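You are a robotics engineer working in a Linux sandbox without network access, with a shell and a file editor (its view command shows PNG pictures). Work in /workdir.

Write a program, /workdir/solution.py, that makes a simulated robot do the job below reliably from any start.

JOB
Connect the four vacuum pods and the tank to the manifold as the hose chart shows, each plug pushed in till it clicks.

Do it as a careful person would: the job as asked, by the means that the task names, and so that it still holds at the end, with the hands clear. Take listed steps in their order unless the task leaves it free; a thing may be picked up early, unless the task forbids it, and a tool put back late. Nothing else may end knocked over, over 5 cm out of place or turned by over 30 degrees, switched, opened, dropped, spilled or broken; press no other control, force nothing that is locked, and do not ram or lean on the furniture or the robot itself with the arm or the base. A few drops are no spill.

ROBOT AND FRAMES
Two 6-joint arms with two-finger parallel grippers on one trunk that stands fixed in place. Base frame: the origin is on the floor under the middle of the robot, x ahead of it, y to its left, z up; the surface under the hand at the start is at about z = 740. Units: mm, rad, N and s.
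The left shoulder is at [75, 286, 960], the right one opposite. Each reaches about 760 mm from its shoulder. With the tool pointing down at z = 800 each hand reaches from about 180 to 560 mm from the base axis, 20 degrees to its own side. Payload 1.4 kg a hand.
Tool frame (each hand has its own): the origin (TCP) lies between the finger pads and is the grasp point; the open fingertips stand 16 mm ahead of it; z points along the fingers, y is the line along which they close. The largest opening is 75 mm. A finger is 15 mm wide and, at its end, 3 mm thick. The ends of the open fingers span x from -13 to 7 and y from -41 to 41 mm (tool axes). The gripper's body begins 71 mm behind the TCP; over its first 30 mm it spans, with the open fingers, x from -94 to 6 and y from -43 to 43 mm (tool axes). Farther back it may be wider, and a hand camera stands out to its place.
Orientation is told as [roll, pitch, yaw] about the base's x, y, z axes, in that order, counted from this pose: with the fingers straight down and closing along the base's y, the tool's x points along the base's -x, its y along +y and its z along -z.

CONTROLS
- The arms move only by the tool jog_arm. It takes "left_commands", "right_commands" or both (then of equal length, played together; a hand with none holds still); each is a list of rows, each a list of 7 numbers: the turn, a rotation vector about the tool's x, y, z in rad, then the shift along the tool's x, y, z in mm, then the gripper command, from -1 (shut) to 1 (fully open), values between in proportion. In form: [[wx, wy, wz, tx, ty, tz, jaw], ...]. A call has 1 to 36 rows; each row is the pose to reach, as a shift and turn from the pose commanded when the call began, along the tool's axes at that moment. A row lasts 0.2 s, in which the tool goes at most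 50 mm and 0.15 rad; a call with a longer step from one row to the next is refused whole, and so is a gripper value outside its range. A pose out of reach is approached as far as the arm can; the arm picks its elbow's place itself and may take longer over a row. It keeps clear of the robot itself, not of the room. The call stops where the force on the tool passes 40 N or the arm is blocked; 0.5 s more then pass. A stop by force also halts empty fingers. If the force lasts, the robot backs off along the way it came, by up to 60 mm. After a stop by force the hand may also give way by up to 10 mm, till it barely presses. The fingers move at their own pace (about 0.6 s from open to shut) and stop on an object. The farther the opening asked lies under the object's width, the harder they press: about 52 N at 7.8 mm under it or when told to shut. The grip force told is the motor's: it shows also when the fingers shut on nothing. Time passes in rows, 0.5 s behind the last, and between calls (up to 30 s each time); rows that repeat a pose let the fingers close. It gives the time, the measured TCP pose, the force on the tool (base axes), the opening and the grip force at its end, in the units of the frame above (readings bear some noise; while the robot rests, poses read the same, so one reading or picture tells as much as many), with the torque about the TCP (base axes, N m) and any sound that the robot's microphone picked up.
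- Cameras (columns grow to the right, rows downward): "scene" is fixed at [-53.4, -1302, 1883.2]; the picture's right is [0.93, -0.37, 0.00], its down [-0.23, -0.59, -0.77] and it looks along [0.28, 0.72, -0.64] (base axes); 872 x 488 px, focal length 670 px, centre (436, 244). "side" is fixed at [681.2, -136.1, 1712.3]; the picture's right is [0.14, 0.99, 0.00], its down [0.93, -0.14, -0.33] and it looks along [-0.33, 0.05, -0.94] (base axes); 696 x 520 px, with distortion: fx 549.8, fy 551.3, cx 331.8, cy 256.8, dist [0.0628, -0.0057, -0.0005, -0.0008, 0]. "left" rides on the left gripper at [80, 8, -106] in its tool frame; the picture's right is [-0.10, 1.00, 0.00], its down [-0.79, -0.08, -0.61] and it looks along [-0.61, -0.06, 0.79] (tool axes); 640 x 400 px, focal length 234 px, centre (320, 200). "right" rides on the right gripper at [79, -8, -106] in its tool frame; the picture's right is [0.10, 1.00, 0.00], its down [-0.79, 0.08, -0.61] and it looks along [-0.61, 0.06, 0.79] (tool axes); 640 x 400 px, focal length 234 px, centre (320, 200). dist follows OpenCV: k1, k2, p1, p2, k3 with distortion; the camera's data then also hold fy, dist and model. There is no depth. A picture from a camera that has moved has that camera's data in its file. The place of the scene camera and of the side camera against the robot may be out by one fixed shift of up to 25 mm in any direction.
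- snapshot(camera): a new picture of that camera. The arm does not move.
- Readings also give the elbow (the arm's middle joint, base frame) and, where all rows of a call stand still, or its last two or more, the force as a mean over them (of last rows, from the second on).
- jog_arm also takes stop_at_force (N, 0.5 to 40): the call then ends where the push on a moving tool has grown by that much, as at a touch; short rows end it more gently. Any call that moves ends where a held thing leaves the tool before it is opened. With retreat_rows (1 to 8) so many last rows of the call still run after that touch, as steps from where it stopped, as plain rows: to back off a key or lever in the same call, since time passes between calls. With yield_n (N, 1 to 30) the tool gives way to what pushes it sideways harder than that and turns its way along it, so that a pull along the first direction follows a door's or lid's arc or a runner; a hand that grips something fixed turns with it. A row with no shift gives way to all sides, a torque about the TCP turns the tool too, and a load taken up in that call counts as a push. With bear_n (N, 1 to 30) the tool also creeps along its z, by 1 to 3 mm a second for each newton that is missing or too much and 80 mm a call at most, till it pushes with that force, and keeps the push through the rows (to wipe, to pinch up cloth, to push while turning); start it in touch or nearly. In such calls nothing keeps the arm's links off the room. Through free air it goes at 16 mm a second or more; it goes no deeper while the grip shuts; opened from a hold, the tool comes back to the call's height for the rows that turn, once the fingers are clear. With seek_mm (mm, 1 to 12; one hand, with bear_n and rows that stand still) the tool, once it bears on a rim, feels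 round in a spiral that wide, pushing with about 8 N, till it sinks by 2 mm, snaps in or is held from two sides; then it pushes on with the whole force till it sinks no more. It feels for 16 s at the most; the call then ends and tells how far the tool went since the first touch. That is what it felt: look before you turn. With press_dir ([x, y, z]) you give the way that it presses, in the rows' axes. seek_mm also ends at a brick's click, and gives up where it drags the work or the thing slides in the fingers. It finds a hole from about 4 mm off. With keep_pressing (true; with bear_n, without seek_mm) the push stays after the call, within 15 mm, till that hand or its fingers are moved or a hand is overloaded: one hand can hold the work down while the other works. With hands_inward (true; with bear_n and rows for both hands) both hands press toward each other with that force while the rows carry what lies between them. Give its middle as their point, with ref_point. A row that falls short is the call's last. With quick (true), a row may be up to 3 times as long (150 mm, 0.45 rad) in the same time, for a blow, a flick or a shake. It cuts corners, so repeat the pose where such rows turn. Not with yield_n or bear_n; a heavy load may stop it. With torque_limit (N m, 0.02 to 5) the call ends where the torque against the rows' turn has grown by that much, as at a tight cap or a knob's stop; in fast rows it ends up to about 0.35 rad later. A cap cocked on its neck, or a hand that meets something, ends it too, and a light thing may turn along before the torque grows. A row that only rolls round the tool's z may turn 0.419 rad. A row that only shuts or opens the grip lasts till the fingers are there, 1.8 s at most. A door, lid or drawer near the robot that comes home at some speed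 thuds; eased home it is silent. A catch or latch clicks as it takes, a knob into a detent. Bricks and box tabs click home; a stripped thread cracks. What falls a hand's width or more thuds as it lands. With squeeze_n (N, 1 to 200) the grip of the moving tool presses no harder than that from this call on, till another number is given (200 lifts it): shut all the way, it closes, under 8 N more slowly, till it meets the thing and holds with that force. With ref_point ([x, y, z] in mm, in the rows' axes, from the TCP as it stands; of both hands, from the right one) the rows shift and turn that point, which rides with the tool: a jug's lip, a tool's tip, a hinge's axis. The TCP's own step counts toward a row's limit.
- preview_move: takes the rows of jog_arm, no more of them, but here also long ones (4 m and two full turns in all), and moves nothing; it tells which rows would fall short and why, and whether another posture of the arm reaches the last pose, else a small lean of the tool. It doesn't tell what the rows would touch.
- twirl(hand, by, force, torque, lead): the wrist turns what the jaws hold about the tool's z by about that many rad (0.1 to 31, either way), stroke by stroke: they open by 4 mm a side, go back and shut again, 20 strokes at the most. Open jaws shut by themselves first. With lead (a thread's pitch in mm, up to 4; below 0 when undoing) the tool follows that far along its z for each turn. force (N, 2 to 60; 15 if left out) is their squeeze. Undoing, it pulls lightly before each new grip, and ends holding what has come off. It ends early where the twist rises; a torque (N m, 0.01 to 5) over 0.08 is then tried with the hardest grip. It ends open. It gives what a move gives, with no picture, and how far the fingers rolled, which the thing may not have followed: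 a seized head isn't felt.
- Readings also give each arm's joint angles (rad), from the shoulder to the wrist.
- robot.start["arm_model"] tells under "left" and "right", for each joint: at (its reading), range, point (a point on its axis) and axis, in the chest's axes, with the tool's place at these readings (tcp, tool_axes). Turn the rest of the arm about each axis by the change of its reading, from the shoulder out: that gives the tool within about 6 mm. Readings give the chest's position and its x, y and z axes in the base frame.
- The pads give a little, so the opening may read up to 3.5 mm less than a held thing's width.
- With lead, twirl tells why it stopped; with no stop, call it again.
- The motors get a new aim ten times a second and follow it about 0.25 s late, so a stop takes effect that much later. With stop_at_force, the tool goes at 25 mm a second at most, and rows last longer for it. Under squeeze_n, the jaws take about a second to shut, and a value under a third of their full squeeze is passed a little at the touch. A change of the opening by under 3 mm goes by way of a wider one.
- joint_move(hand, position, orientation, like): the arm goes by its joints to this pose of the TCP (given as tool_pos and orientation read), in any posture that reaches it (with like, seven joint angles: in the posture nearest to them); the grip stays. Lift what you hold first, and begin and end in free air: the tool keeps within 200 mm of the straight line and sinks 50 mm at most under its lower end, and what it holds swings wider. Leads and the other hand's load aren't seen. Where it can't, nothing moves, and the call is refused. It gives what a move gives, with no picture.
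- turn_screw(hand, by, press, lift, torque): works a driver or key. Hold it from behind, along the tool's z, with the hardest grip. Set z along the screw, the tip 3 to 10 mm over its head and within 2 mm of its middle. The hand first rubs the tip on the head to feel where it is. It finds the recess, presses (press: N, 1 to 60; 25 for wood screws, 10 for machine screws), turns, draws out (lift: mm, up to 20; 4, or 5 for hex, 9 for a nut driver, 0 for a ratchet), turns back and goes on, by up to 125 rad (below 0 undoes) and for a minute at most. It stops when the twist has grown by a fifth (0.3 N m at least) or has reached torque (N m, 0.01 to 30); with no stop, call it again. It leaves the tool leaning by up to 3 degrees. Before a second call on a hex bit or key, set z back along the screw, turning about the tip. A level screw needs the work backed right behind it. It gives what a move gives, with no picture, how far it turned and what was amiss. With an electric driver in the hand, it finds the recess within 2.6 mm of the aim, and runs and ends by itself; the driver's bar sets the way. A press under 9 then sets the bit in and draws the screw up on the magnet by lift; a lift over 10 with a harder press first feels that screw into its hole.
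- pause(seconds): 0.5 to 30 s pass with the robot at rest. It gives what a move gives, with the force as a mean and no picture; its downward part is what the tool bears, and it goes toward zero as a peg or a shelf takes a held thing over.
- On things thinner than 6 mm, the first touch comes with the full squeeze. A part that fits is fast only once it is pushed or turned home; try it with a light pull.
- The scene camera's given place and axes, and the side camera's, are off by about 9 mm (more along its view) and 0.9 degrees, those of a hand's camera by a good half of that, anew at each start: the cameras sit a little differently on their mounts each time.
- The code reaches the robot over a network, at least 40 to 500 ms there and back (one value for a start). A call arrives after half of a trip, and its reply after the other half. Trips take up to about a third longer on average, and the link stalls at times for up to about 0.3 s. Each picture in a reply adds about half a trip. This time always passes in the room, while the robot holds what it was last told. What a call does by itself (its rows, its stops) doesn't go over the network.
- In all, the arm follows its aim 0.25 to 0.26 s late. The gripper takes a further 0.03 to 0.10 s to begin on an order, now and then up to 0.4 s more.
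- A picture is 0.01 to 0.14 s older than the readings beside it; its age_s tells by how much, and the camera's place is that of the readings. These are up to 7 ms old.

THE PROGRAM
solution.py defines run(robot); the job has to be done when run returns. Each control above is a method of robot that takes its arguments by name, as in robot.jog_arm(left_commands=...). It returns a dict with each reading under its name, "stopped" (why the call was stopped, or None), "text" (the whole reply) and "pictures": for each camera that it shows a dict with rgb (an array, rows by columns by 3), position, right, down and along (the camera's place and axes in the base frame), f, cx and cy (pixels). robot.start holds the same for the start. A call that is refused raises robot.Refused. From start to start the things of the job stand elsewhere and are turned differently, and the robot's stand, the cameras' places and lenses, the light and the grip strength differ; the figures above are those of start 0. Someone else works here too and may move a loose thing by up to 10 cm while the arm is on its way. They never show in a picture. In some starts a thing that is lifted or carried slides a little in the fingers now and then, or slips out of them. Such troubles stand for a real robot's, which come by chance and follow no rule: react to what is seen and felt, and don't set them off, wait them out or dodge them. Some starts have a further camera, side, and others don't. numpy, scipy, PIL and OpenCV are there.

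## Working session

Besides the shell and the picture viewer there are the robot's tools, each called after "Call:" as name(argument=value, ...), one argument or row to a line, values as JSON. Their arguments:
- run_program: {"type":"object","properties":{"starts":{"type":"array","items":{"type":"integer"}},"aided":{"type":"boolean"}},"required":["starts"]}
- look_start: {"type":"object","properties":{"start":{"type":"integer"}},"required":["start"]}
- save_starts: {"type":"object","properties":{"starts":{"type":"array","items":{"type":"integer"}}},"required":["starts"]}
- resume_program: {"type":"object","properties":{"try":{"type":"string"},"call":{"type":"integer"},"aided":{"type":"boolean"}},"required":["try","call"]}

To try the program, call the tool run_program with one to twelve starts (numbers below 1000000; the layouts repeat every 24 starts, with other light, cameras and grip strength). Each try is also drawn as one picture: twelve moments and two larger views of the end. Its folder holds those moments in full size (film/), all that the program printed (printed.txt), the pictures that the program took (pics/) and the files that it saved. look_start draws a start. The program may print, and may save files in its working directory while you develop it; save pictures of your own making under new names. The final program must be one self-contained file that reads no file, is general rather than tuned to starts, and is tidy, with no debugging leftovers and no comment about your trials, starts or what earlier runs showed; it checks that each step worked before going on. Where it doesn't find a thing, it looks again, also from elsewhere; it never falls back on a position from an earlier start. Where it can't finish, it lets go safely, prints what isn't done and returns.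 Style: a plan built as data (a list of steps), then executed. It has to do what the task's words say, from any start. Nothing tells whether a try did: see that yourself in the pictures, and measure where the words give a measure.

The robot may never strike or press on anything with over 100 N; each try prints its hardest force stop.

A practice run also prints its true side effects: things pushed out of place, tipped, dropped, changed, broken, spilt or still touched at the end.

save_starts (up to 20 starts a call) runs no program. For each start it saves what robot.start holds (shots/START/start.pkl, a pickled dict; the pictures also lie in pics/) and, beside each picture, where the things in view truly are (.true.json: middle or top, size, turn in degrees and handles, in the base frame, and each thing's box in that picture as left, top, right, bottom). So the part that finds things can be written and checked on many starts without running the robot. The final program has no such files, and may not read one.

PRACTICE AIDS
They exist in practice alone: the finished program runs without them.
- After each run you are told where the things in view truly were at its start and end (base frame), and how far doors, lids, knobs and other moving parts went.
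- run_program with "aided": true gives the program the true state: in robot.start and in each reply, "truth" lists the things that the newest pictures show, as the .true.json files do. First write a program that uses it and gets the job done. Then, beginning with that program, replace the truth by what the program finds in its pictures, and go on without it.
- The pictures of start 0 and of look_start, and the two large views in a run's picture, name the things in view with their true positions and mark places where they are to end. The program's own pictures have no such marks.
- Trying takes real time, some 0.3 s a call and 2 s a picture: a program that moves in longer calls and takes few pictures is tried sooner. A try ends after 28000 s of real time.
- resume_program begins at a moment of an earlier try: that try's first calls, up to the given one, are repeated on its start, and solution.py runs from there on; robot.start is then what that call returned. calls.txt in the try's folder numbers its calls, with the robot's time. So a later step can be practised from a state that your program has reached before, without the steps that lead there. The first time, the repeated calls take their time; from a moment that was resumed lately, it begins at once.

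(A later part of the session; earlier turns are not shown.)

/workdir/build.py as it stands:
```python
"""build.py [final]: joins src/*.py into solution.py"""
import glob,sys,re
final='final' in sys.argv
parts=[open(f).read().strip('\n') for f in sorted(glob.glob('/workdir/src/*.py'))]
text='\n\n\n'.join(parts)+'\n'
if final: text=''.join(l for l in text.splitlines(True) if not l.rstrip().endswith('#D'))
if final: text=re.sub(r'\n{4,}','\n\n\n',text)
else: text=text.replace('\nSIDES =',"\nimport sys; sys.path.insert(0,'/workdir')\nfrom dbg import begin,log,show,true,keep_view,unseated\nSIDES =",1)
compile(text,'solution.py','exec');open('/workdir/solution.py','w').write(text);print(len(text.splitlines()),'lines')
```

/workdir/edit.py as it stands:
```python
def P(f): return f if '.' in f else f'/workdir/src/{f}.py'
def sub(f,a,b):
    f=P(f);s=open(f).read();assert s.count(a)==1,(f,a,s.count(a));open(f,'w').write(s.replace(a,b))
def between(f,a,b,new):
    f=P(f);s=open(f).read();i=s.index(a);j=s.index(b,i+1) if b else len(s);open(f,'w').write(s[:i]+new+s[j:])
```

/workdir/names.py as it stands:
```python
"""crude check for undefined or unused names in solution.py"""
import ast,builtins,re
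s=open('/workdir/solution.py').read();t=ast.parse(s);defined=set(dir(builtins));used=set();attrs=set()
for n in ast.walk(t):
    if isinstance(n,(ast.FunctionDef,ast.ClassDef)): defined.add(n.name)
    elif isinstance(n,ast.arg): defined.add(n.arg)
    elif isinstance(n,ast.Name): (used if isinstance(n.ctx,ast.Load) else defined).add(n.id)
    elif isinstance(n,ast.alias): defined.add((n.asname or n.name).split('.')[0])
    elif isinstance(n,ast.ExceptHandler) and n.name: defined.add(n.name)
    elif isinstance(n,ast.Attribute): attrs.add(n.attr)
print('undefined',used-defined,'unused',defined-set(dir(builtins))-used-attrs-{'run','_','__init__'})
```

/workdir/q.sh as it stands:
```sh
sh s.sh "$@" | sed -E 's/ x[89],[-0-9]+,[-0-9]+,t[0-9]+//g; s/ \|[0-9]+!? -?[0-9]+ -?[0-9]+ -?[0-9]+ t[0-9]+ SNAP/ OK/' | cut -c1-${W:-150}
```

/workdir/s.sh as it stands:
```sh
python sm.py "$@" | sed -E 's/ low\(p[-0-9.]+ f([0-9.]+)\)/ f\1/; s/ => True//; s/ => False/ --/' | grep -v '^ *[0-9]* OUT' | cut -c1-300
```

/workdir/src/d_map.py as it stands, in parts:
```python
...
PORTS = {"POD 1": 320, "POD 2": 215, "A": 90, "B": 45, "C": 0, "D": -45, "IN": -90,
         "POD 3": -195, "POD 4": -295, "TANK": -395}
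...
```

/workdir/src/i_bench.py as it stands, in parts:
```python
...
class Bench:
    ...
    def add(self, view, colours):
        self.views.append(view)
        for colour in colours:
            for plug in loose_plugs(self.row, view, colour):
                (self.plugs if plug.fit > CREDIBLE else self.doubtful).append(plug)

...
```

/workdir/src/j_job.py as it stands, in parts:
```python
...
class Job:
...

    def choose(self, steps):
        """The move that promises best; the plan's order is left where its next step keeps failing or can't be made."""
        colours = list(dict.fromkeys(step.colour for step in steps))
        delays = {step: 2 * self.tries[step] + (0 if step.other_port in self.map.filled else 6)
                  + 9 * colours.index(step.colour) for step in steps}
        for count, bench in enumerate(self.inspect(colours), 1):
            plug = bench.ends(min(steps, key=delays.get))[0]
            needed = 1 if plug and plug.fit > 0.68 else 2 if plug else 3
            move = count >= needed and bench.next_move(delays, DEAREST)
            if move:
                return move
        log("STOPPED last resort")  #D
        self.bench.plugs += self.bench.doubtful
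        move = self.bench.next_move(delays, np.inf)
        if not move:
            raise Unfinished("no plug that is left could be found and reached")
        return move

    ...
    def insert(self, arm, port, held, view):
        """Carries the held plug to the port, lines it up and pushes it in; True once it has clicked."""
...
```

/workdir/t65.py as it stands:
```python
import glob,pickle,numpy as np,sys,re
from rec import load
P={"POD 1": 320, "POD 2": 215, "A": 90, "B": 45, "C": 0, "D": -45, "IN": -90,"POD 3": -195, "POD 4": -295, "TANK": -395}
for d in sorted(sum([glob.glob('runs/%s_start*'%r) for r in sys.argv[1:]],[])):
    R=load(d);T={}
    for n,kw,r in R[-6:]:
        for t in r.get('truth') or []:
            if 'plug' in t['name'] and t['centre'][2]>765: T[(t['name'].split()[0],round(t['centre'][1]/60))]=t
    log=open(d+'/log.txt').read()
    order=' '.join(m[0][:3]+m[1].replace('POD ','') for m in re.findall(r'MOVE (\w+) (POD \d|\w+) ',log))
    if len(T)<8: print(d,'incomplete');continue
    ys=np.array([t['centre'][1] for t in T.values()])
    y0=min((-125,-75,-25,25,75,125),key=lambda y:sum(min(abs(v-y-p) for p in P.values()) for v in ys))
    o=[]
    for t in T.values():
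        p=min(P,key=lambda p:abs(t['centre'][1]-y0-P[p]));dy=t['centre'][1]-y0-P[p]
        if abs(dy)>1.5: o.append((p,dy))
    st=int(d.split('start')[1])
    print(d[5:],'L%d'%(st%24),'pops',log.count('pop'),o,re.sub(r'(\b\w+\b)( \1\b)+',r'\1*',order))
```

```bash
cd /workdir && python t67.py 024 026 028 030 032 033 035 036 | awk '{g=0; for(i=1;i<=NF;i++) if($i=="gap") g=$(i+1); if(g>=70 || NF==1) print}'; python t65.py 035 036 | cut -c1-200
```

```text
024/20 397 B in IN TANK gap 135 d 141 y -112 snap
026/1 369 B in IN TANK gap 135 d 200 y -95 snap
026/14 477 B in IN TANK gap 135 d 190 y -118
026/14 498 B in IN TANK gap 135 d 189 y -109 snap
026/23 394 B in IN TANK gap 135 d 132 y -123 snap
030/3 336 B in IN TANK gap 135 d 212 y -79 S M S M
030/3 354 B in IN TANK gap 135 d 212 y -79 S S M
030/3 423 B in IN TANK gap 135 d 212 y -79 S M
030/3 458 B in IN TANK gap 135 d 212 y -79 S S M
030/3 499 B in IN TANK gap 135 d 213 y -79 S M S M
030/3 543 B in IN TANK gap 135 d 213 y -79 S M S M
032/65 328 IN in POD 1 B gap 135 d 149 y 72 thud
032/65 359 IN in POD 1 B gap 135 d 161 y 75 S
032/65 378 IN in POD 1 B gap 135 d 149 y 73
032/65 456 IN in POD 1 B gap 135 d 154 y 33 snap
033/1 353 B in IN TANK gap 135 d 206 y -95 snap
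033/23 365 B in IN TANK gap 135 d 185 y -80 snap
033/25 359 B in IN TANK gap 135 d 210 y -93 snap
033/27 298 B in IN TANK gap 135 d 211 y -89 snap
033/47 375 B in IN TANK gap 135 d 186 y -81 snap
033/49 371 B in IN TANK gap 135 d 162 y -81 snap
033/51 329 B in IN TANK gap 135 d 211 y -90 snap
033/73 340 B in IN TANK gap 135 d 205 y -92 snap
035/119 334 B in IN TANK gap 135 d 161 y -85 snap
036/121 369 B in IN TANK gap 135 d 208 y -91 snap
036/123 409 B in IN TANK gap 135 d 211 y -86 snap
668
035_start108 L12 pops 1 [] gre4 greC blu2 bluD redA red3 blaTANK greC blaTANK blaIN yel1* yelB
035_start109 L13 pops 0 [] gre4 greC blu2 bluD redA red3 yel1 yelB* blaTANK blaIN
035_start110 L14 pops 1 [] gre4 blaTANK* blaIN greC red3 redA greC redA blu2 bluD* yel1 yelB bluD*
035_start111 L15 pops 0 [] gre4 greC blu2 bluD blaTANK* blaIN redA red3 yel1* yelB
035_start112 L16 pops 0 [] gre4 greC blu2 bluD redA red3 blaTANK* blaIN yel1* yelB
035_start113 L17 pops 1 [] gre4 greC red3 redA blu2 bluD red3* yel1* yelB blaTANK blaIN
035_start114 L18 pops 0 [] gre4 greC* blu2 bluD blaTANK blaIN greC red3 redA yel1* yelB
035_start115 L19 pops 2 [] blaTANK gre4 greC blaTANK blu2 bluD redA red3 blaIN blaTANK* blaIN blaTANK redA red3* yel1* yelB
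035_start116 L20 pops 0 [] blu2 bluD* red3 redA gre4 greC blaTANK* blaIN yel1 yelB
035_start117 L21 pops 0 [] blu2 bluD gre4 greC redA red3 blaTANK blaIN* yel1 yelB
035_start118 L22 pops 0 [] gre4 greC redA red3 bluD blu2* blaTANK* blaIN yel1* yelB
035_start119 L23 pops 0 [] gre4 greC bluD blu2 red3 redA blaTANK* blaIN yel1* yelB*
036_start121 L1 pops 0 [] gre4 greC red3 redA blu2 bluD* blaTANK blaIN bluD* yel1* yelB
036_start123 L3 pops 0 [] gre4 greC bluD blu2 bluD blaTANK redA red3 blaTANK* blaIN yel1* yelB*
036_start124 L4 pops 0 [] gre4 greC redA red3* blu2 red3 bluD* blaTANK blaIN yel1* yelB*
036_start125 L5 pops 0 [] gre4 greC yel1 blu2 bluD yel1 bluD yelB yel1 bluD blaTANK* blaIN redA red3 redA
036_start129 L9 pops 0 [] gre4 greC bluD blu2 yel1* yelB redA red3 blaTANK blaIN*
036_start132 L12 pops 0 [] gre4 greC blu2 bluD redA red3 blaTANK* blaIN yel1* yelB
036_start134 L14 pops 0 [] gre4 greC blaTANK redA red3 blu2 bluD blaTANK blaIN bluD* yel1 yelB bluD*
036_start137 L17 pops 3 [('TANK', 2.0)] gre4 greC red3 redA blu2 bluD* yel1* yelB blaTANK blaIN yel1* blaIN yelB* yel1*
036_start138 L18 pops 0 [] gre4 greC* blu2 greC bluD blaTANK blaIN red3 redA yel1* yelB
036_start139 L19 pops 0 [] blaTANK blaIN gre4 greC blu2 bluD red3 redA yel1* yelB
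036_start142 L22 pops 0 [] gre4 greC redA red3 bluD blu2* blaTANK* yel1 blaTANK blaIN yel1* yelB
036_start143 L23 pops 0 [] gre4 greC bluD blu2 redA red3 redA blaTANK* blaIN yel1* yelB*
```

```bash
cd /workdir && cat src/a_head.py src/g_body.py src/h_grasp.py
```

```text
"""Connects the vacuum pods and the tank to the manifold as the hose chart shows.

Units are mm, rad and N, in the robot's base frame unless a name says otherwise.
"""
from collections import Counter, namedtuple
from itertools import permutations, product

import cv2
import numpy as np
from scipy.spatial.transform import Rotation

SIDES = {"right": -1, "left": 1}
UP = np.array([0.0, 0.0, 1.0])
TABLE = 740.0


def unit(v):
    return v / np.linalg.norm(v, axis=-1, keepdims=True)


def turn(vector):
    return cv2.Rodrigues(np.asarray(vector, float))[0]


def turn_of(matrix):
    return cv2.Rodrigues(np.ascontiguousarray(matrix))[0].ravel()


def euler(roll, pitch, yaw):
    return turn([0, 0, yaw]) @ turn([0, pitch, 0]) @ turn([roll, 0, 0])


def wrap(angle):
    return (angle + np.pi) % (2 * np.pi) - np.pi


def heading(yaw):
    return np.array([np.cos(yaw), np.sin(yaw), 0.0])


# ---------------------------------------------------------------- moving and looking

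MOST_ROWS = 36  # in one call of jog_arm

# A pose is [x, y, z, yaw, tilt, roll] of the TCP, where it truly is according to the map.


def pose_at(place, yaw=0.0, tilt=0.0, roll=0.0):
    return np.r_[place, yaw, tilt, roll]


def shifted(pose, by):
    return pose + np.r_[by, 0, 0, 0]


class Body:
    """Both arms, steered by the map's corrections to their readings."""

    def __init__(self, robot):
        self.robot, self.map = robot, Map()
        self.arms = [Arm(robot.start, side) for side in SIDES]
        self.heard = ""
        self.short = []  # arms for which the last call was out of reach

    def take(self, reply):
        self.heard += str(reply.get("heard") or "")
        self.short = [arm for arm in self.arms if f"{arm.side} hand out of reach" in reply["text"]]
        for arm in self.arms:
            arm.read(reply)

    def pose(self, arm, q=None):
        """The pose of the hand, now or at these joint readings."""
        place, axes = arm.chain.pose((arm.q if q is None else q) + self.map.offsets(arm.side))
        return pose_at(place, *tool_angles(axes))

    def play(self, aims, holds=0):
        """Sends each arm through its aims; False if the robot stopped on the way."""
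        aims = {arm: arm.in_steps(own) for arm, own in aims.items()}
        count = max(map(len, aims.values())) + holds
        for first in range(0, count, MOST_ROWS):
            rows = range(first, min(first + MOST_ROWS, count))
            parts = {arm: [own[min(k, len(own) - 1)] for k in rows] for arm, own in aims.items()}
            try:
                reply = self.robot.jog_arm(**{f"{arm.side}_commands": arm.rows(part) for arm, part in parts.items()})
            except self.robot.Refused as refusal:  #D
                log("STOPPED refused", refusal)  #D
                return False  #D
            except self.robot.Refused:
                return False
            self.take(reply)
            for arm, part in parts.items():
                arm.told(part)
            halted = [arm for arm in parts if reply["stopped"] or arm in self.short]
            if halted: log("STOPPED", reply["stopped"] or [(k, v) for k, v in reply.items() if "out of reach" in k], [self.pose(arm) for arm in aims])  #D
            for arm in halted:
                arm.aim, arm.slack = arm.q, np.zeros(6)
            if halted:
                return False
        return True

    def course(self, arm, waypoints, pace):
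        """Joint readings along straight lines through the poses, slowing down at the end."""
        offsets = self.map.offsets(arm.side)
        poses = np.array([self.pose(arm), *waypoints])
        legs = np.diff(poses, axis=0)
        marks = np.r_[0, np.cumsum(np.maximum(np.linalg.norm(legs[:, :3], axis=1) / pace,
                                              np.linalg.norm(legs[:, 3:], axis=1) / 0.12) + 1e-6)]
        times = marks[-1] - np.r_[np.arange(0.4, marks[-1] - 0.2)[::-1], 0]
        postures = [arm.q + offsets]
        for time in times:
            pose = np.array([np.interp(time, marks, column) for column in poses.T])
            postures.append(arm.chain.angles(pose[:3], tool_axes(*pose[3:]), postures[-1])[0])
        return [q - offsets for q in postures[1:]]

    def travel(self, routes, pace=40.0, holds=2):
        """Takes each arm through its poses; True if all have got to the last one."""
        moved = self.play({arm: arm.lead(self.course(arm, route, pace)) for arm, route in routes.items()}, holds)
        if max(np.linalg.norm(self.miss(arm, route[-1])) for arm, route in routes.items()) > 12: log("MISS", [(arm.side, route[-1], self.miss(arm, route[-1])) for arm, route in routes.items()])  #D
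        return moved and all(np.linalg.norm(self.miss(arm, route[-1])) < 25 for arm, route in routes.items())

    def go(self, arm, *waypoints, pace=25.0, holds=1):
        there = self.travel({arm: waypoints}, pace, holds)
        if arm in self.short:
            arm.refused.append(waypoints[-1])
        return there

    def miss(self, arm, pose):
        return (self.pose(arm) - pose)[:3]

    def grip(self, arm, opening):
        """Sets the fingers' opening; False if a force stopped the call."""
        arm.opening = opening
        return self.play({arm: [arm.aim]})

    def snapshot(self, arm):
        return View(self.robot.snapshot(camera=arm.side)["pictures"][arm.side], arm)

    def look(self, arm, ports=()):
        view = self.snapshot(arm)
        view.ports = self.map.see(view, list(ports))
        keep_view(view, self)  #D
        return view
# ---------------------------------------------------------------- ways to take a plug

AHEAD = 12.0  # a held plug's middle lies this far before the TCP
LEAN = np.radians(35)
TANK_LEAN = np.radians(42)  # keeps the fingers' roots off the tank
FIXTURES = [(PORTS[name], half_width, height) for name, half_width, height in (
    ("POD 1", 36, 60), ("POD 2", 36, 60), ("C", 114, 60), ("POD 3", 36, 60), ("POD 4", 36, 60), ("TANK", 38, 145))]
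# The robot's trunk and shoulders, as boxes with middles and half sizes.
TRUNK = [((0, 0, 826), (157, 427, 23)), ((0, 0, 750), (138, 427, 50)),
         *(((0, y, z), half) for y in (-300, 300) for z, half in ((950, (89, 35, 140)), (1030, (115, 22, 60))))]
GUARD = 12.0  # the robot keeps the hand's outline so far from them
CAMERA_BOX = np.array([(x, y, z) for x in (-30, 0, 30) for y in (-22, 22) for z in (0, -21, -42)], float)
HOVER = 80.0
ROLLS = (0, 0.3, -0.3)


def holding(place, axes, tilt):
    """The pose of a hand that holds a plug lying so, with the fingertips just clear of the bench."""
    above = FINGERTIP[0] * abs(np.sin(tilt)) + FINGERTIP[2] * np.cos(tilt) - PLUG[2] + 1
    return pose_at(place + axes @ [-AHEAD * min(1, tilt / LEAN), 0, above], *tool_angles(axes @ tool_axes(0, tilt)))


def overhang(held):
    """How much farther ahead than it should a plug sits in the fingers."""
    return held.place @ held.axes[:, 0] - AHEAD


def hand_points(arm, pose, opening):
    levels = np.minimum(FINGER + [0, opening / 2, 0], [np.inf, PALM_HALF_WIDTH, np.inf]).reshape(-1, 4, 3)
    finger = np.vstack([np.linspace(a, b, 5).reshape(-1, 3) for a, b in zip(levels, levels[1:])])
    points = np.vstack([finger, finger * [1, -1, 1], PALM, arm.camera_place + CAMERA_BOX @ arm.camera_axes.T])
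    return pose[:3] + points @ tool_axes(*pose[3:]).T


def hand_outline(opening):
    """Points, in the tool's frame, along those edges of the hand that come nearest to the trunk."""
    finger = np.array([(4, 0.5, 16), (5, 6.5, -16), (4, 18.5, -42), (4, 22.5, -62),
                       (-90, 23.5, -64), (-52, 19.5, -43), (4, 0.5, 16)])
    palm, camera = [(6, 43, -71), (-94, 43, -71)], [(39, 22, -126), (82, 8, -102), (101, 11, -125)]
    lines = finger + [0, opening / 2, 0], palm, camera
    points = np.vstack([np.linspace(line[:-1], line[1:], 5).reshape(-1, 3) for line in lines])
    return np.vstack([points, points * [1, -1, 1]])


def distance_to(boxes, points):
    middles, halves = np.array(boxes).transpose(1, 0, 2)
    return (np.abs(points[:, None] - middles) - halves).max(2).min()


def clearance(row, points):
    """How far the points keep from the fixtures, the plugs in them and what stands behind."""
    local = (points - row.port("C")) @ euler(0, 0, row.yaw) + (PORT_HEIGHT - TABLE) * UP
    boxes = [((40, y, height / 2), (40, half_width, height / 2)) for y, half_width, height in FIXTURES]
    boxes += [((-25, PORTS[name], PORT_HEIGHT - TABLE), (25, 8, 8)) for name in row.filled]
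    boxes += [((330, 0, 140), (200, 900, 140))]
    return distance_to(boxes, local)


def attainable(row, arm, pose, opening):
    """Whether the robot will take the hand to the pose. It guards its trunk by its readings, not by the map."""
    edges = hand_outline(opening)
    if any(np.abs(pose - other)[:3].max() < 12 and np.abs(pose - other)[3:].max() < 0.1 for other in arm.refused):
        return False
    q = arm.chain.posture(pose) if distance_to(TRUNK, pose[:3] + edges @ tool_axes(*pose[3:]).T) > 2 else None
    if q is None:
        return False
    place, axes = arm.chain.pose(q - row.offsets(arm.side))
    return distance_to(TRUNK, place + edges @ axes.T) > GUARD


class Grasp(namedtuple("Grasp", "arm tilt skew roll backward")):
    """How an arm takes a plug. Where skew or roll differ from zero, the fingers turn the plug."""

    @property
    def opening(self):
        return 28 + 20 * abs(self.skew) + 8 * abs(self.roll)

    @property
    def cost(self):
        return 5 * abs(self.skew) + 8 * abs(self.roll)

    def pose(self, plug, height=0.0):
        """The pose for taking the plug, or the one from which the fingers come down on it by that height."""
        dip = min(plug.dip, max(self.tilt, 0)) if plug.dip > 0.1 and not self.backward else 0
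        axes = euler(self.roll, dip, plug.yaw + self.skew + np.pi * self.backward)
        return holding(plug.place + (height + 8 * abs(self.roll)) * axes[:, 2], axes, self.tilt)


class Rake(namedtuple("Rake", "arm tilt beyond")):
    """How an arm sets its open fingers down between the robot and a hose that lies too near to be gripped."""

    opening = 28

    def pose(self, piece, height=0.0):
        slant = (self.opening / 2 + 2) * abs(piece.axes[0, 0] / piece.axes[1, 0])
        x = piece.place[0] - self.beyond - slant - height * np.tan(self.tilt)
        return pose_at([x, piece.place[1], TABLE + 20 + height], tilt=self.tilt)


def suits(row, grasp, thing, margin):
    """Whether the hand can come down on the thing, keeping that margin from all that stands fast."""
    return (clearance(row, hand_points(grasp.arm, grasp.pose(thing), grasp.opening)) > margin
            and all(attainable(row, grasp.arm, grasp.pose(thing, height), grasp.opening) for height in (0, HOVER, 28)))


def find_grasp(row, grasps, thing, margin=4.0):
    return next((grasp for grasp in grasps if suits(row, grasp, thing, margin)), None)


def lean_for(port):
    return TANK_LEAN if port == "TANK" else LEAN


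def plugging_grasps(arms, row, port):
    """The grasps with which a plug can go into the port, the plainest and nearest first."""
    place, axes = row.port(port), euler(0, 0, row.yaw)
    poses = [holding(place + axes @ offset, axes, lean_for(port)) for offset in ([-80, 0, 40], [-65, 0, 0], [35, 0, 0])]
    able = [arm for arm in arms if all(arm.chain.posture(pose) is not None for pose in poses)]
    grasps = [Grasp(arm, lean_for(port), skew, roll, False)
              for arm in able for skew in (0, 0.2, -0.2, 0.42, -0.42) for roll in ROLLS]
    return sorted(grasps, key=lambda grasp: (grasp.cost, -SIDES[grasp.arm.side] * place[1]))


def nearest_first(arms, thing):
    return sorted(arms, key=lambda arm: -SIDES[arm.side] * thing.place[1])


def moving_grasps(arms, thing):
    """The grasps with which a plug or a piece of hose can be laid elsewhere; rolled ones serve near the robot."""
    ways = product(ROLLS, (0.15, 0.5, -0.2), (False, True), nearest_first(arms, thing))
    return [Grasp(arm, tilt, 0, roll, backward) for roll, tilt, backward, arm in ways]


def akin(grasp, thing):
    """A moving grasp, and those to fall back on if the thing lies a little differently."""
    return [grasp] + [other for other in moving_grasps([grasp.arm], thing) if other.backward == grasp.backward]


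def rakes(arms, piece):
    ways = product((13, 8, 4), (-0.35, -0.5), nearest_first(arms, piece))
    return [Rake(arm, tilt, beyond) for beyond, tilt, arm in ways]
```

```bash
cd /workdir && for r in 035_start113 035_start109 036_start125; do sh q.sh $r | cut -c1-110 | tr '\n' ';' | sed 's/ f0\.[0-9]*//g; s/ g1[0-9.]*//g; s/ off[-0-9.]*//g'; echo; echo; done; ls runs | grep -E "start(5|29|53|77|101|13|37|61|17|41|65|89)$"
```

```text
== 035_start113;21@33 green POD 4 R OK;49@76 green C R OK;74@112 red POD 3 R OK;102@154 red A L OK;127@191 blue POD 2 L OK;155@233 blue D R STOPF RE0.74 MISS POP MISS OK;202@293 red POD 3 R Piece LAY g4.20 --;221@322 red POD 3 R |236 MISS 1 0 -7 t104 STOPb x5,-1,-6,t107 x5,-1,-6,t106 |248 4 0 -5 t1;270@393 yellow POD 1 R LAY --;287@423 yellow POD 1 L f1.00 |302 -1 1 -4 t88 x-1,0,-6,t87 x-1,0,-6,t86 OK;324@479 yellow B L OK;349@518 black TANK R OK;374@556 black IN R |389! -1 -1 -7 t88 x-1,-1,-8,t87 x-1,-1,-10,t86 MISS OK; [P1 13 9] [P2 13 9] [A 14 9] [B 13 9] [C 13 9] [D 13 8] [P3 13 8] [P4 14 9] [TANK 13 8] 492 756 END [] 22;

== 035_start109;24@34 green POD 4 R OK;52@74 green C R RE-6.1 OK;84@116 blue POD 2 L OK;109@149 blue D R OK;134@184 red A R OK;159@218 red POD 3 R OK;184@252 yellow POD 1 L OK;209@286 yellow B L THUD g4.70 low(p-3.9) BRUSH MISS low(p1.3) BRUSH g0.00 --;254@343 yellow B L SNARED low(p0.4) BRUSH OK;296@397 black TANK R OK;321@434 black IN R OK; [P1 13 8] [P2 14 8] [B 14 9] [A 14 8] [C 13 9] [D 14 9] [P3 13 8] [P4 13 8] [TANK 14 8] 427 604 END [] 20;

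== 036_start125;30@40 green POD 4 R OK;58@78 green C R OK;86@117 yellow POD 1 L --;99@136 blue POD 2 L OK;127@174 blue D L MISS low(p2.7) BRUSH low(p-1.7) BRUSH g0.00 MISS --;174@231 yellow POD 1 L low(p-0.9) BRUSH g0.10 --;207@276 blue D R g4.30 low(p1.4) BRUSH g0.20 --;240@323 yellow B R OK;268@363 yellow POD 1 L OK;293@398 blue D L OK;318@432 black TANK L LAY --;338@459 black TANK R MISS MISS OK MISS;366@496 black IN R OK;397@534 red A L LAY --;414@561 red POD 3 R OK;439@594 red A L OK; [P1 14 6] [P2 14 8] [A 13 8] [D 14 8] [B 14 8] [C 14 8] [IN 13 9] [P3 14 8] [P4 13 8] [TANK 13 7] 554 773 END;

014_start5
018_start5
019_start5
020_start5
021_start5
022_start5
023_start17
023_start5
024_start17
024_start5
026_start13
026_start17
026_start5
028_start29
030_start17
030_start5
032_start53
032_start65
034_start101
```

```bash
cd /workdir && python tv.py 036/137:21,284,309 035/113:324,349,374 035/109:209,296,321 036/125:30,240,268,318,338,366
```

```text
(no output)
```

View /workdir/v/a.png

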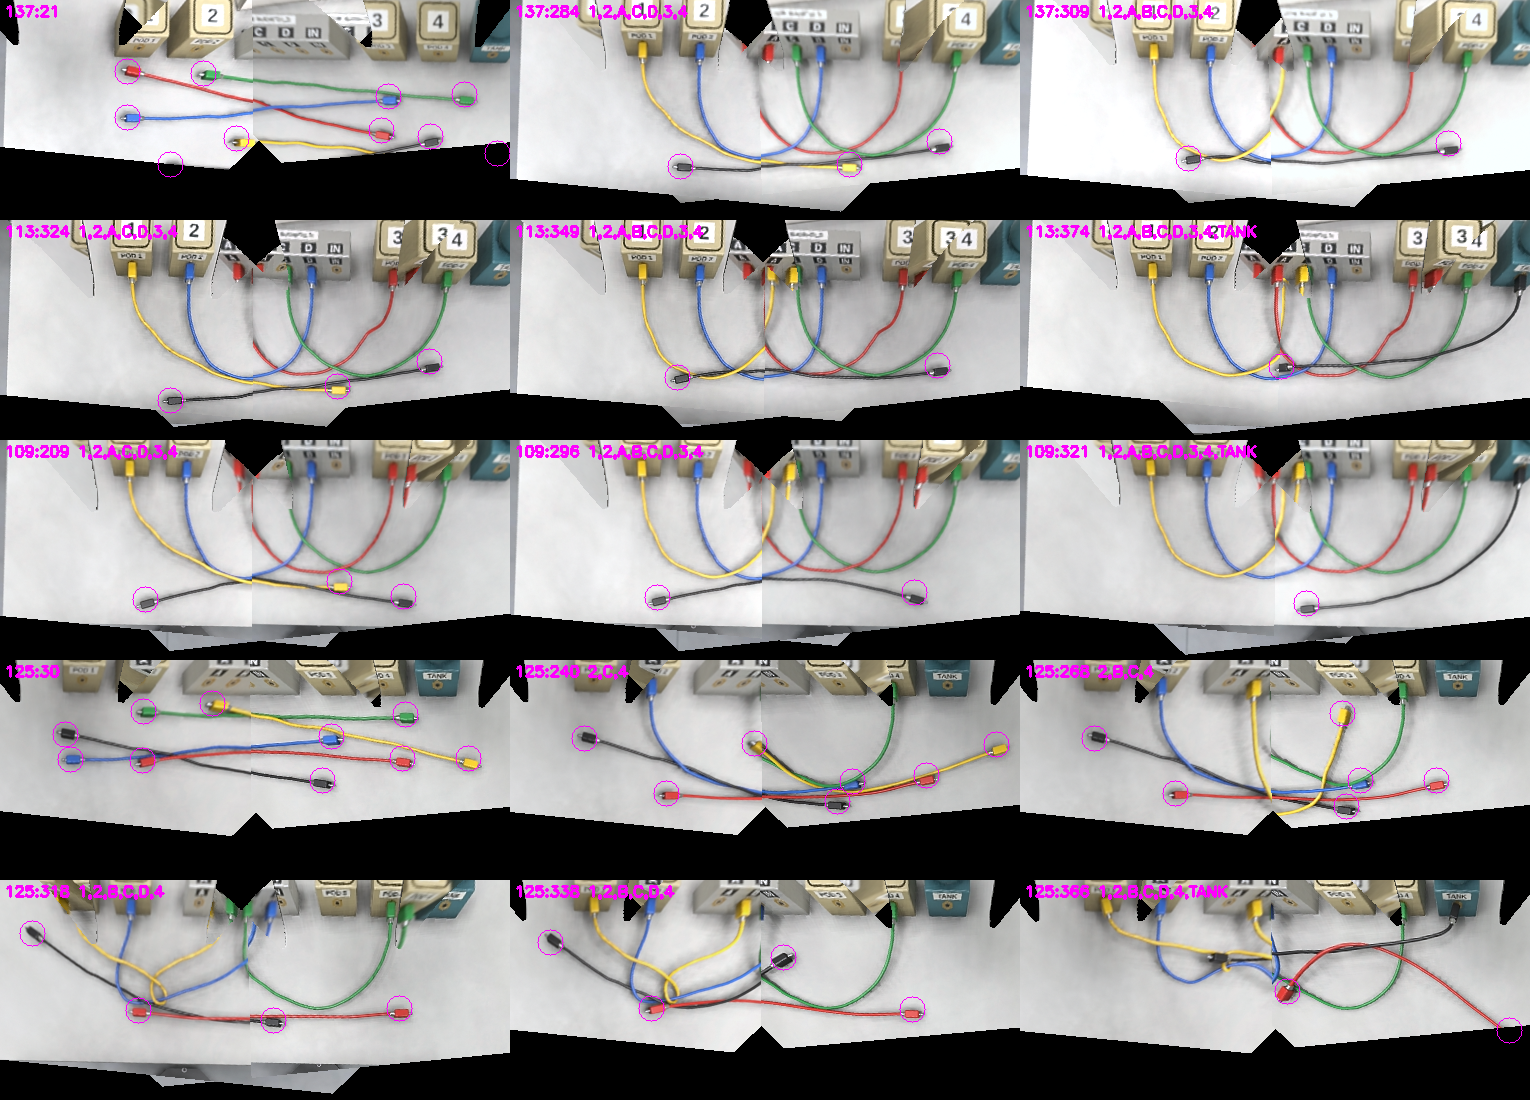

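```bash
cd /workdir && cat > t70.py <<'E'
"""where does the far-span hose lie when the yellow / black loop is closed"""
import glob,re,sys,numpy as np
P={"POD 1": 320, "POD 2": 215, "A": 90, "B": 45, "C": 0, "D": -45, "IN": -90,"POD 3": -195, "POD 4": -295, "TANK": -395}
H={'yellow':("POD 1","B"),'black':("TANK","IN")}
rows=[]
for f in sorted(sum([glob.glob('runs/%s_start*/log.txt'%r) for r in sys.argv[1:]],[])):
    filled=set();C=None;seen={};rec=None;pops=0
    for l in open(f):
        w=l.split()
        if len(w)<3: continue
        k=w[2];nums=lambda s:[float(x) for x in re.findall(r'-?\d+\.?\d*',s)]
        if k=='survey': C=nums(l.split('[')[1])[:2]
        if k=='CHECK': filled={p for p in P if "'%s'"%p not in l}
        if k=='seen':
            for c in H:
                m=re.search(c+r'((?: \([^)]*\))*)',l.split('OUT')[0])
                if m: seen[c]=[nums(x) for x in re.findall(r'\(([^)]*)\)',m.group(1))]
        if k=='HEARD' and rec and 'pop' in l: pops+=1
        if k=='MOVE': port=re.search(r'MOVE \w+ (POD \d|\w+) ',l).group(1);col=w[3]
        if k=='RESULT' and w[-1]=='True':
            filled.add(port)
            if col in H and set(H[col])<=filled and not rec:
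                o='black' if col=='yellow' else 'yellow'
                n=sum(p in filled for p in H[o])
                s=int(f.split('start')[1].split('/')[0])
                rec=(col,s%24,f[5:8]+'/%d'%s,w[0],n,' '.join('(d%d y%d)'%(C[0]-e[0],e[1]-C[1]) for e in seen.get(o,[])))
    if rec: rows.append(rec+('pops',pops))
for r in sorted(rows): print(*r)
E
python t70.py 030 032 033 035 036
```

```text
black 0 030/24 196 0 (d278 y257) (d239 y-264) pops 0
black 1 030/1 519 1 (d233 y-9) pops 0
black 1 033/1 245 0 (d156 y-321) pops 0
black 1 033/25 260 0 (d216 y196) (d155 y-321) pops 0
black 1 033/49 308 0 (d218 y195) (d158 y-314) pops 0
black 1 033/73 248 0 (d155 y-320) pops 0
black 1 036/121 265 0 (d215 y185) (d134 y-315) pops 0
black 3 030/27 296 0 (d240 y88) (d120 y-414) pops 1
black 3 030/3 187 0 (d122 y-414) pops 0
black 3 033/27 188 0 (d121 y-414) pops 0
black 3 033/3 258 0 (d121 y-414) pops 0
black 3 033/51 194 0 (d121 y-414) pops 0
black 3 033/75 255 0 (d123 y-412) pops 0
black 3 036/123 273 0 (d121 y-415) pops 0
black 4 030/28 228 0 (d222 y102) (d250 y-418) pops 0
black 4 030/4 254 0 (d226 y64) pops 0
black 4 032/52 277 0 (d226 y38) pops 0
black 4 036/124 408 0 (d234 y54) pops 0
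black 8 030/8 235 0 (d238 y177) (d237 y-346) pops 0
black 12 035/108 317 0 (d233 y-360) pops 0
black 12 036/132 284 0 (d233 y-361) pops 0
black 14 030/14 166 0 (d201 y155) (d204 y-367) pops 0
black 14 030/38 264 0 (d201 y154) (d204 y-368) pops 0
black 14 032/38 150 0 (d203 y157) (d204 y-365) pops 0
black 14 032/62 141 0 (d204 y155) (d204 y-368) pops 0
black 14 035/110 127 0 (d201 y155) (d202 y-366) pops 1
black 14 036/134 265 0 (d199 y155) (d205 y-364) pops 0
black 15 035/111 224 0 (d239 y83) (d180 y-432) pops 0
black 16 035/112 256 0 (d248 y107) (d219 y-415) pops 0
black 18 035/114 214 0 (d270 y209) (d248 y-308) pops 0
black 18 036/138 227 0 (d269 y210) (d246 y-310) pops 0
black 19 035/115 314 0 (d233 y-291) pops 0
black 19 036/139 71 0 (d234 y-290) pops 0
black 20 035/116 263 0 (d237 y124) (d220 y-398) pops 0
black 21 035/117 250 0 (d199 y206) (d282 y-308) pops 0
black 22 035/118 278 0 (d236 y102) (d144 y-413) pops 0
black 22 036/142 309 0 (d240 y97) (d144 y-415) pops 0
black 23 030/47 446 0 (d252 y193) (d242 y-322) pops 0
black 23 033/23 295 0  pops 0
black 23 033/47 308 0  pops 0
black 23 033/71 238 0  pops 0
black 23 033/95 434 0 (d227 y194) (d241 y-320) pops 0
black 23 035/119 262 0 (d255 y192) (d241 y-323) pops 0
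black 23 036/143 266 0  pops 0
yellow 1 032/25 410 0 (d149 y387) (d67 y-116) pops 0
yellow 3 032/51 521 0 (d141 y511) (d75 y-1) pops 1
yellow 5 030/5 206 0 (d87 y337) (d211 y-157) pops 0
yellow 5 032/53 292 0 (d88 y335) (d205 y-166) pops 0
yellow 5 036/125 290 0 (d92 y324) (d237 y-173) pops 0
yellow 9 036/129 217 0 (d230 y334) (d218 y-180) pops 0
yellow 13 035/109 293 0 (d254 y282) (d253 y-230) pops 0
yellow 17 030/17 226 0 (d219 y235) (d183 y-282) pops 1
yellow 17 032/65 286 0 (d216 y236) (d176 y-283) pops 0
yellow 17 035/113 346 0 (d247 y235) (d183 y-278) pops 0
yellow 17 036/137 306 0 (d220 y236) (d181 y-279) pops 2
yellow 23 032/47 440 0 (d148 y403) (d172 y-115) pops 0
```

```bash
cd /workdir && cat > /tmp/e.py <<'E'
import sys; sys.path.insert(0,'/workdir')
from edit import *
sub('j_job','''    def choose(self, steps):
        """The move that promises best; the plan's order is left where its next step keeps failing or can't be made."""
        colours = list(dict.fromkeys(step.colour for step in steps))
        delays = {step: 2 * self.tries[step] + (0 if step.other_port in self.map.filled else 6)
                  + 9 * colours.index(step.colour) for step in steps}
        for count''','''    def delays(self, steps, colours):
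        """What it costs to make each step now: the later it stands in the plan and the oftener it failed, the more."""
        half_done = {step for step in steps if step.other_port in self.map.filled}
        ranks = {step: 9 * colours.index(step.colour) + 6 * (step not in half_done) for step in steps}
        for step, other in product(half_done, set(steps) - half_done):
            # Drawn out from under a loop at the far end of the row, the tank's hose would hook into that loop.
            if other.port == "TANK" and min(PORTS[step.port], PORTS[step.other_port]) > PORTS[other.other_port] + 100:
                ranks[other], ranks[step] = min(ranks[other], ranks[step]), ranks[step] + 18
        return {step: ranks[step] + 2 * self.tries[step] for step in steps}

    def choose(self, steps):
        """The move that promises best; the plan's order is left where its next step keeps failing or can't be made."""
        colours = list(dict.fromkeys(step.colour for step in steps))
        delays = self.delays(steps, colours)
        for count''')
E
python /tmp/e.py && python build.py && python names.py; awk 'length>120 && !/#D/' src/j_job.py
```

```text
1826 lines
undefined set() unused set()
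```

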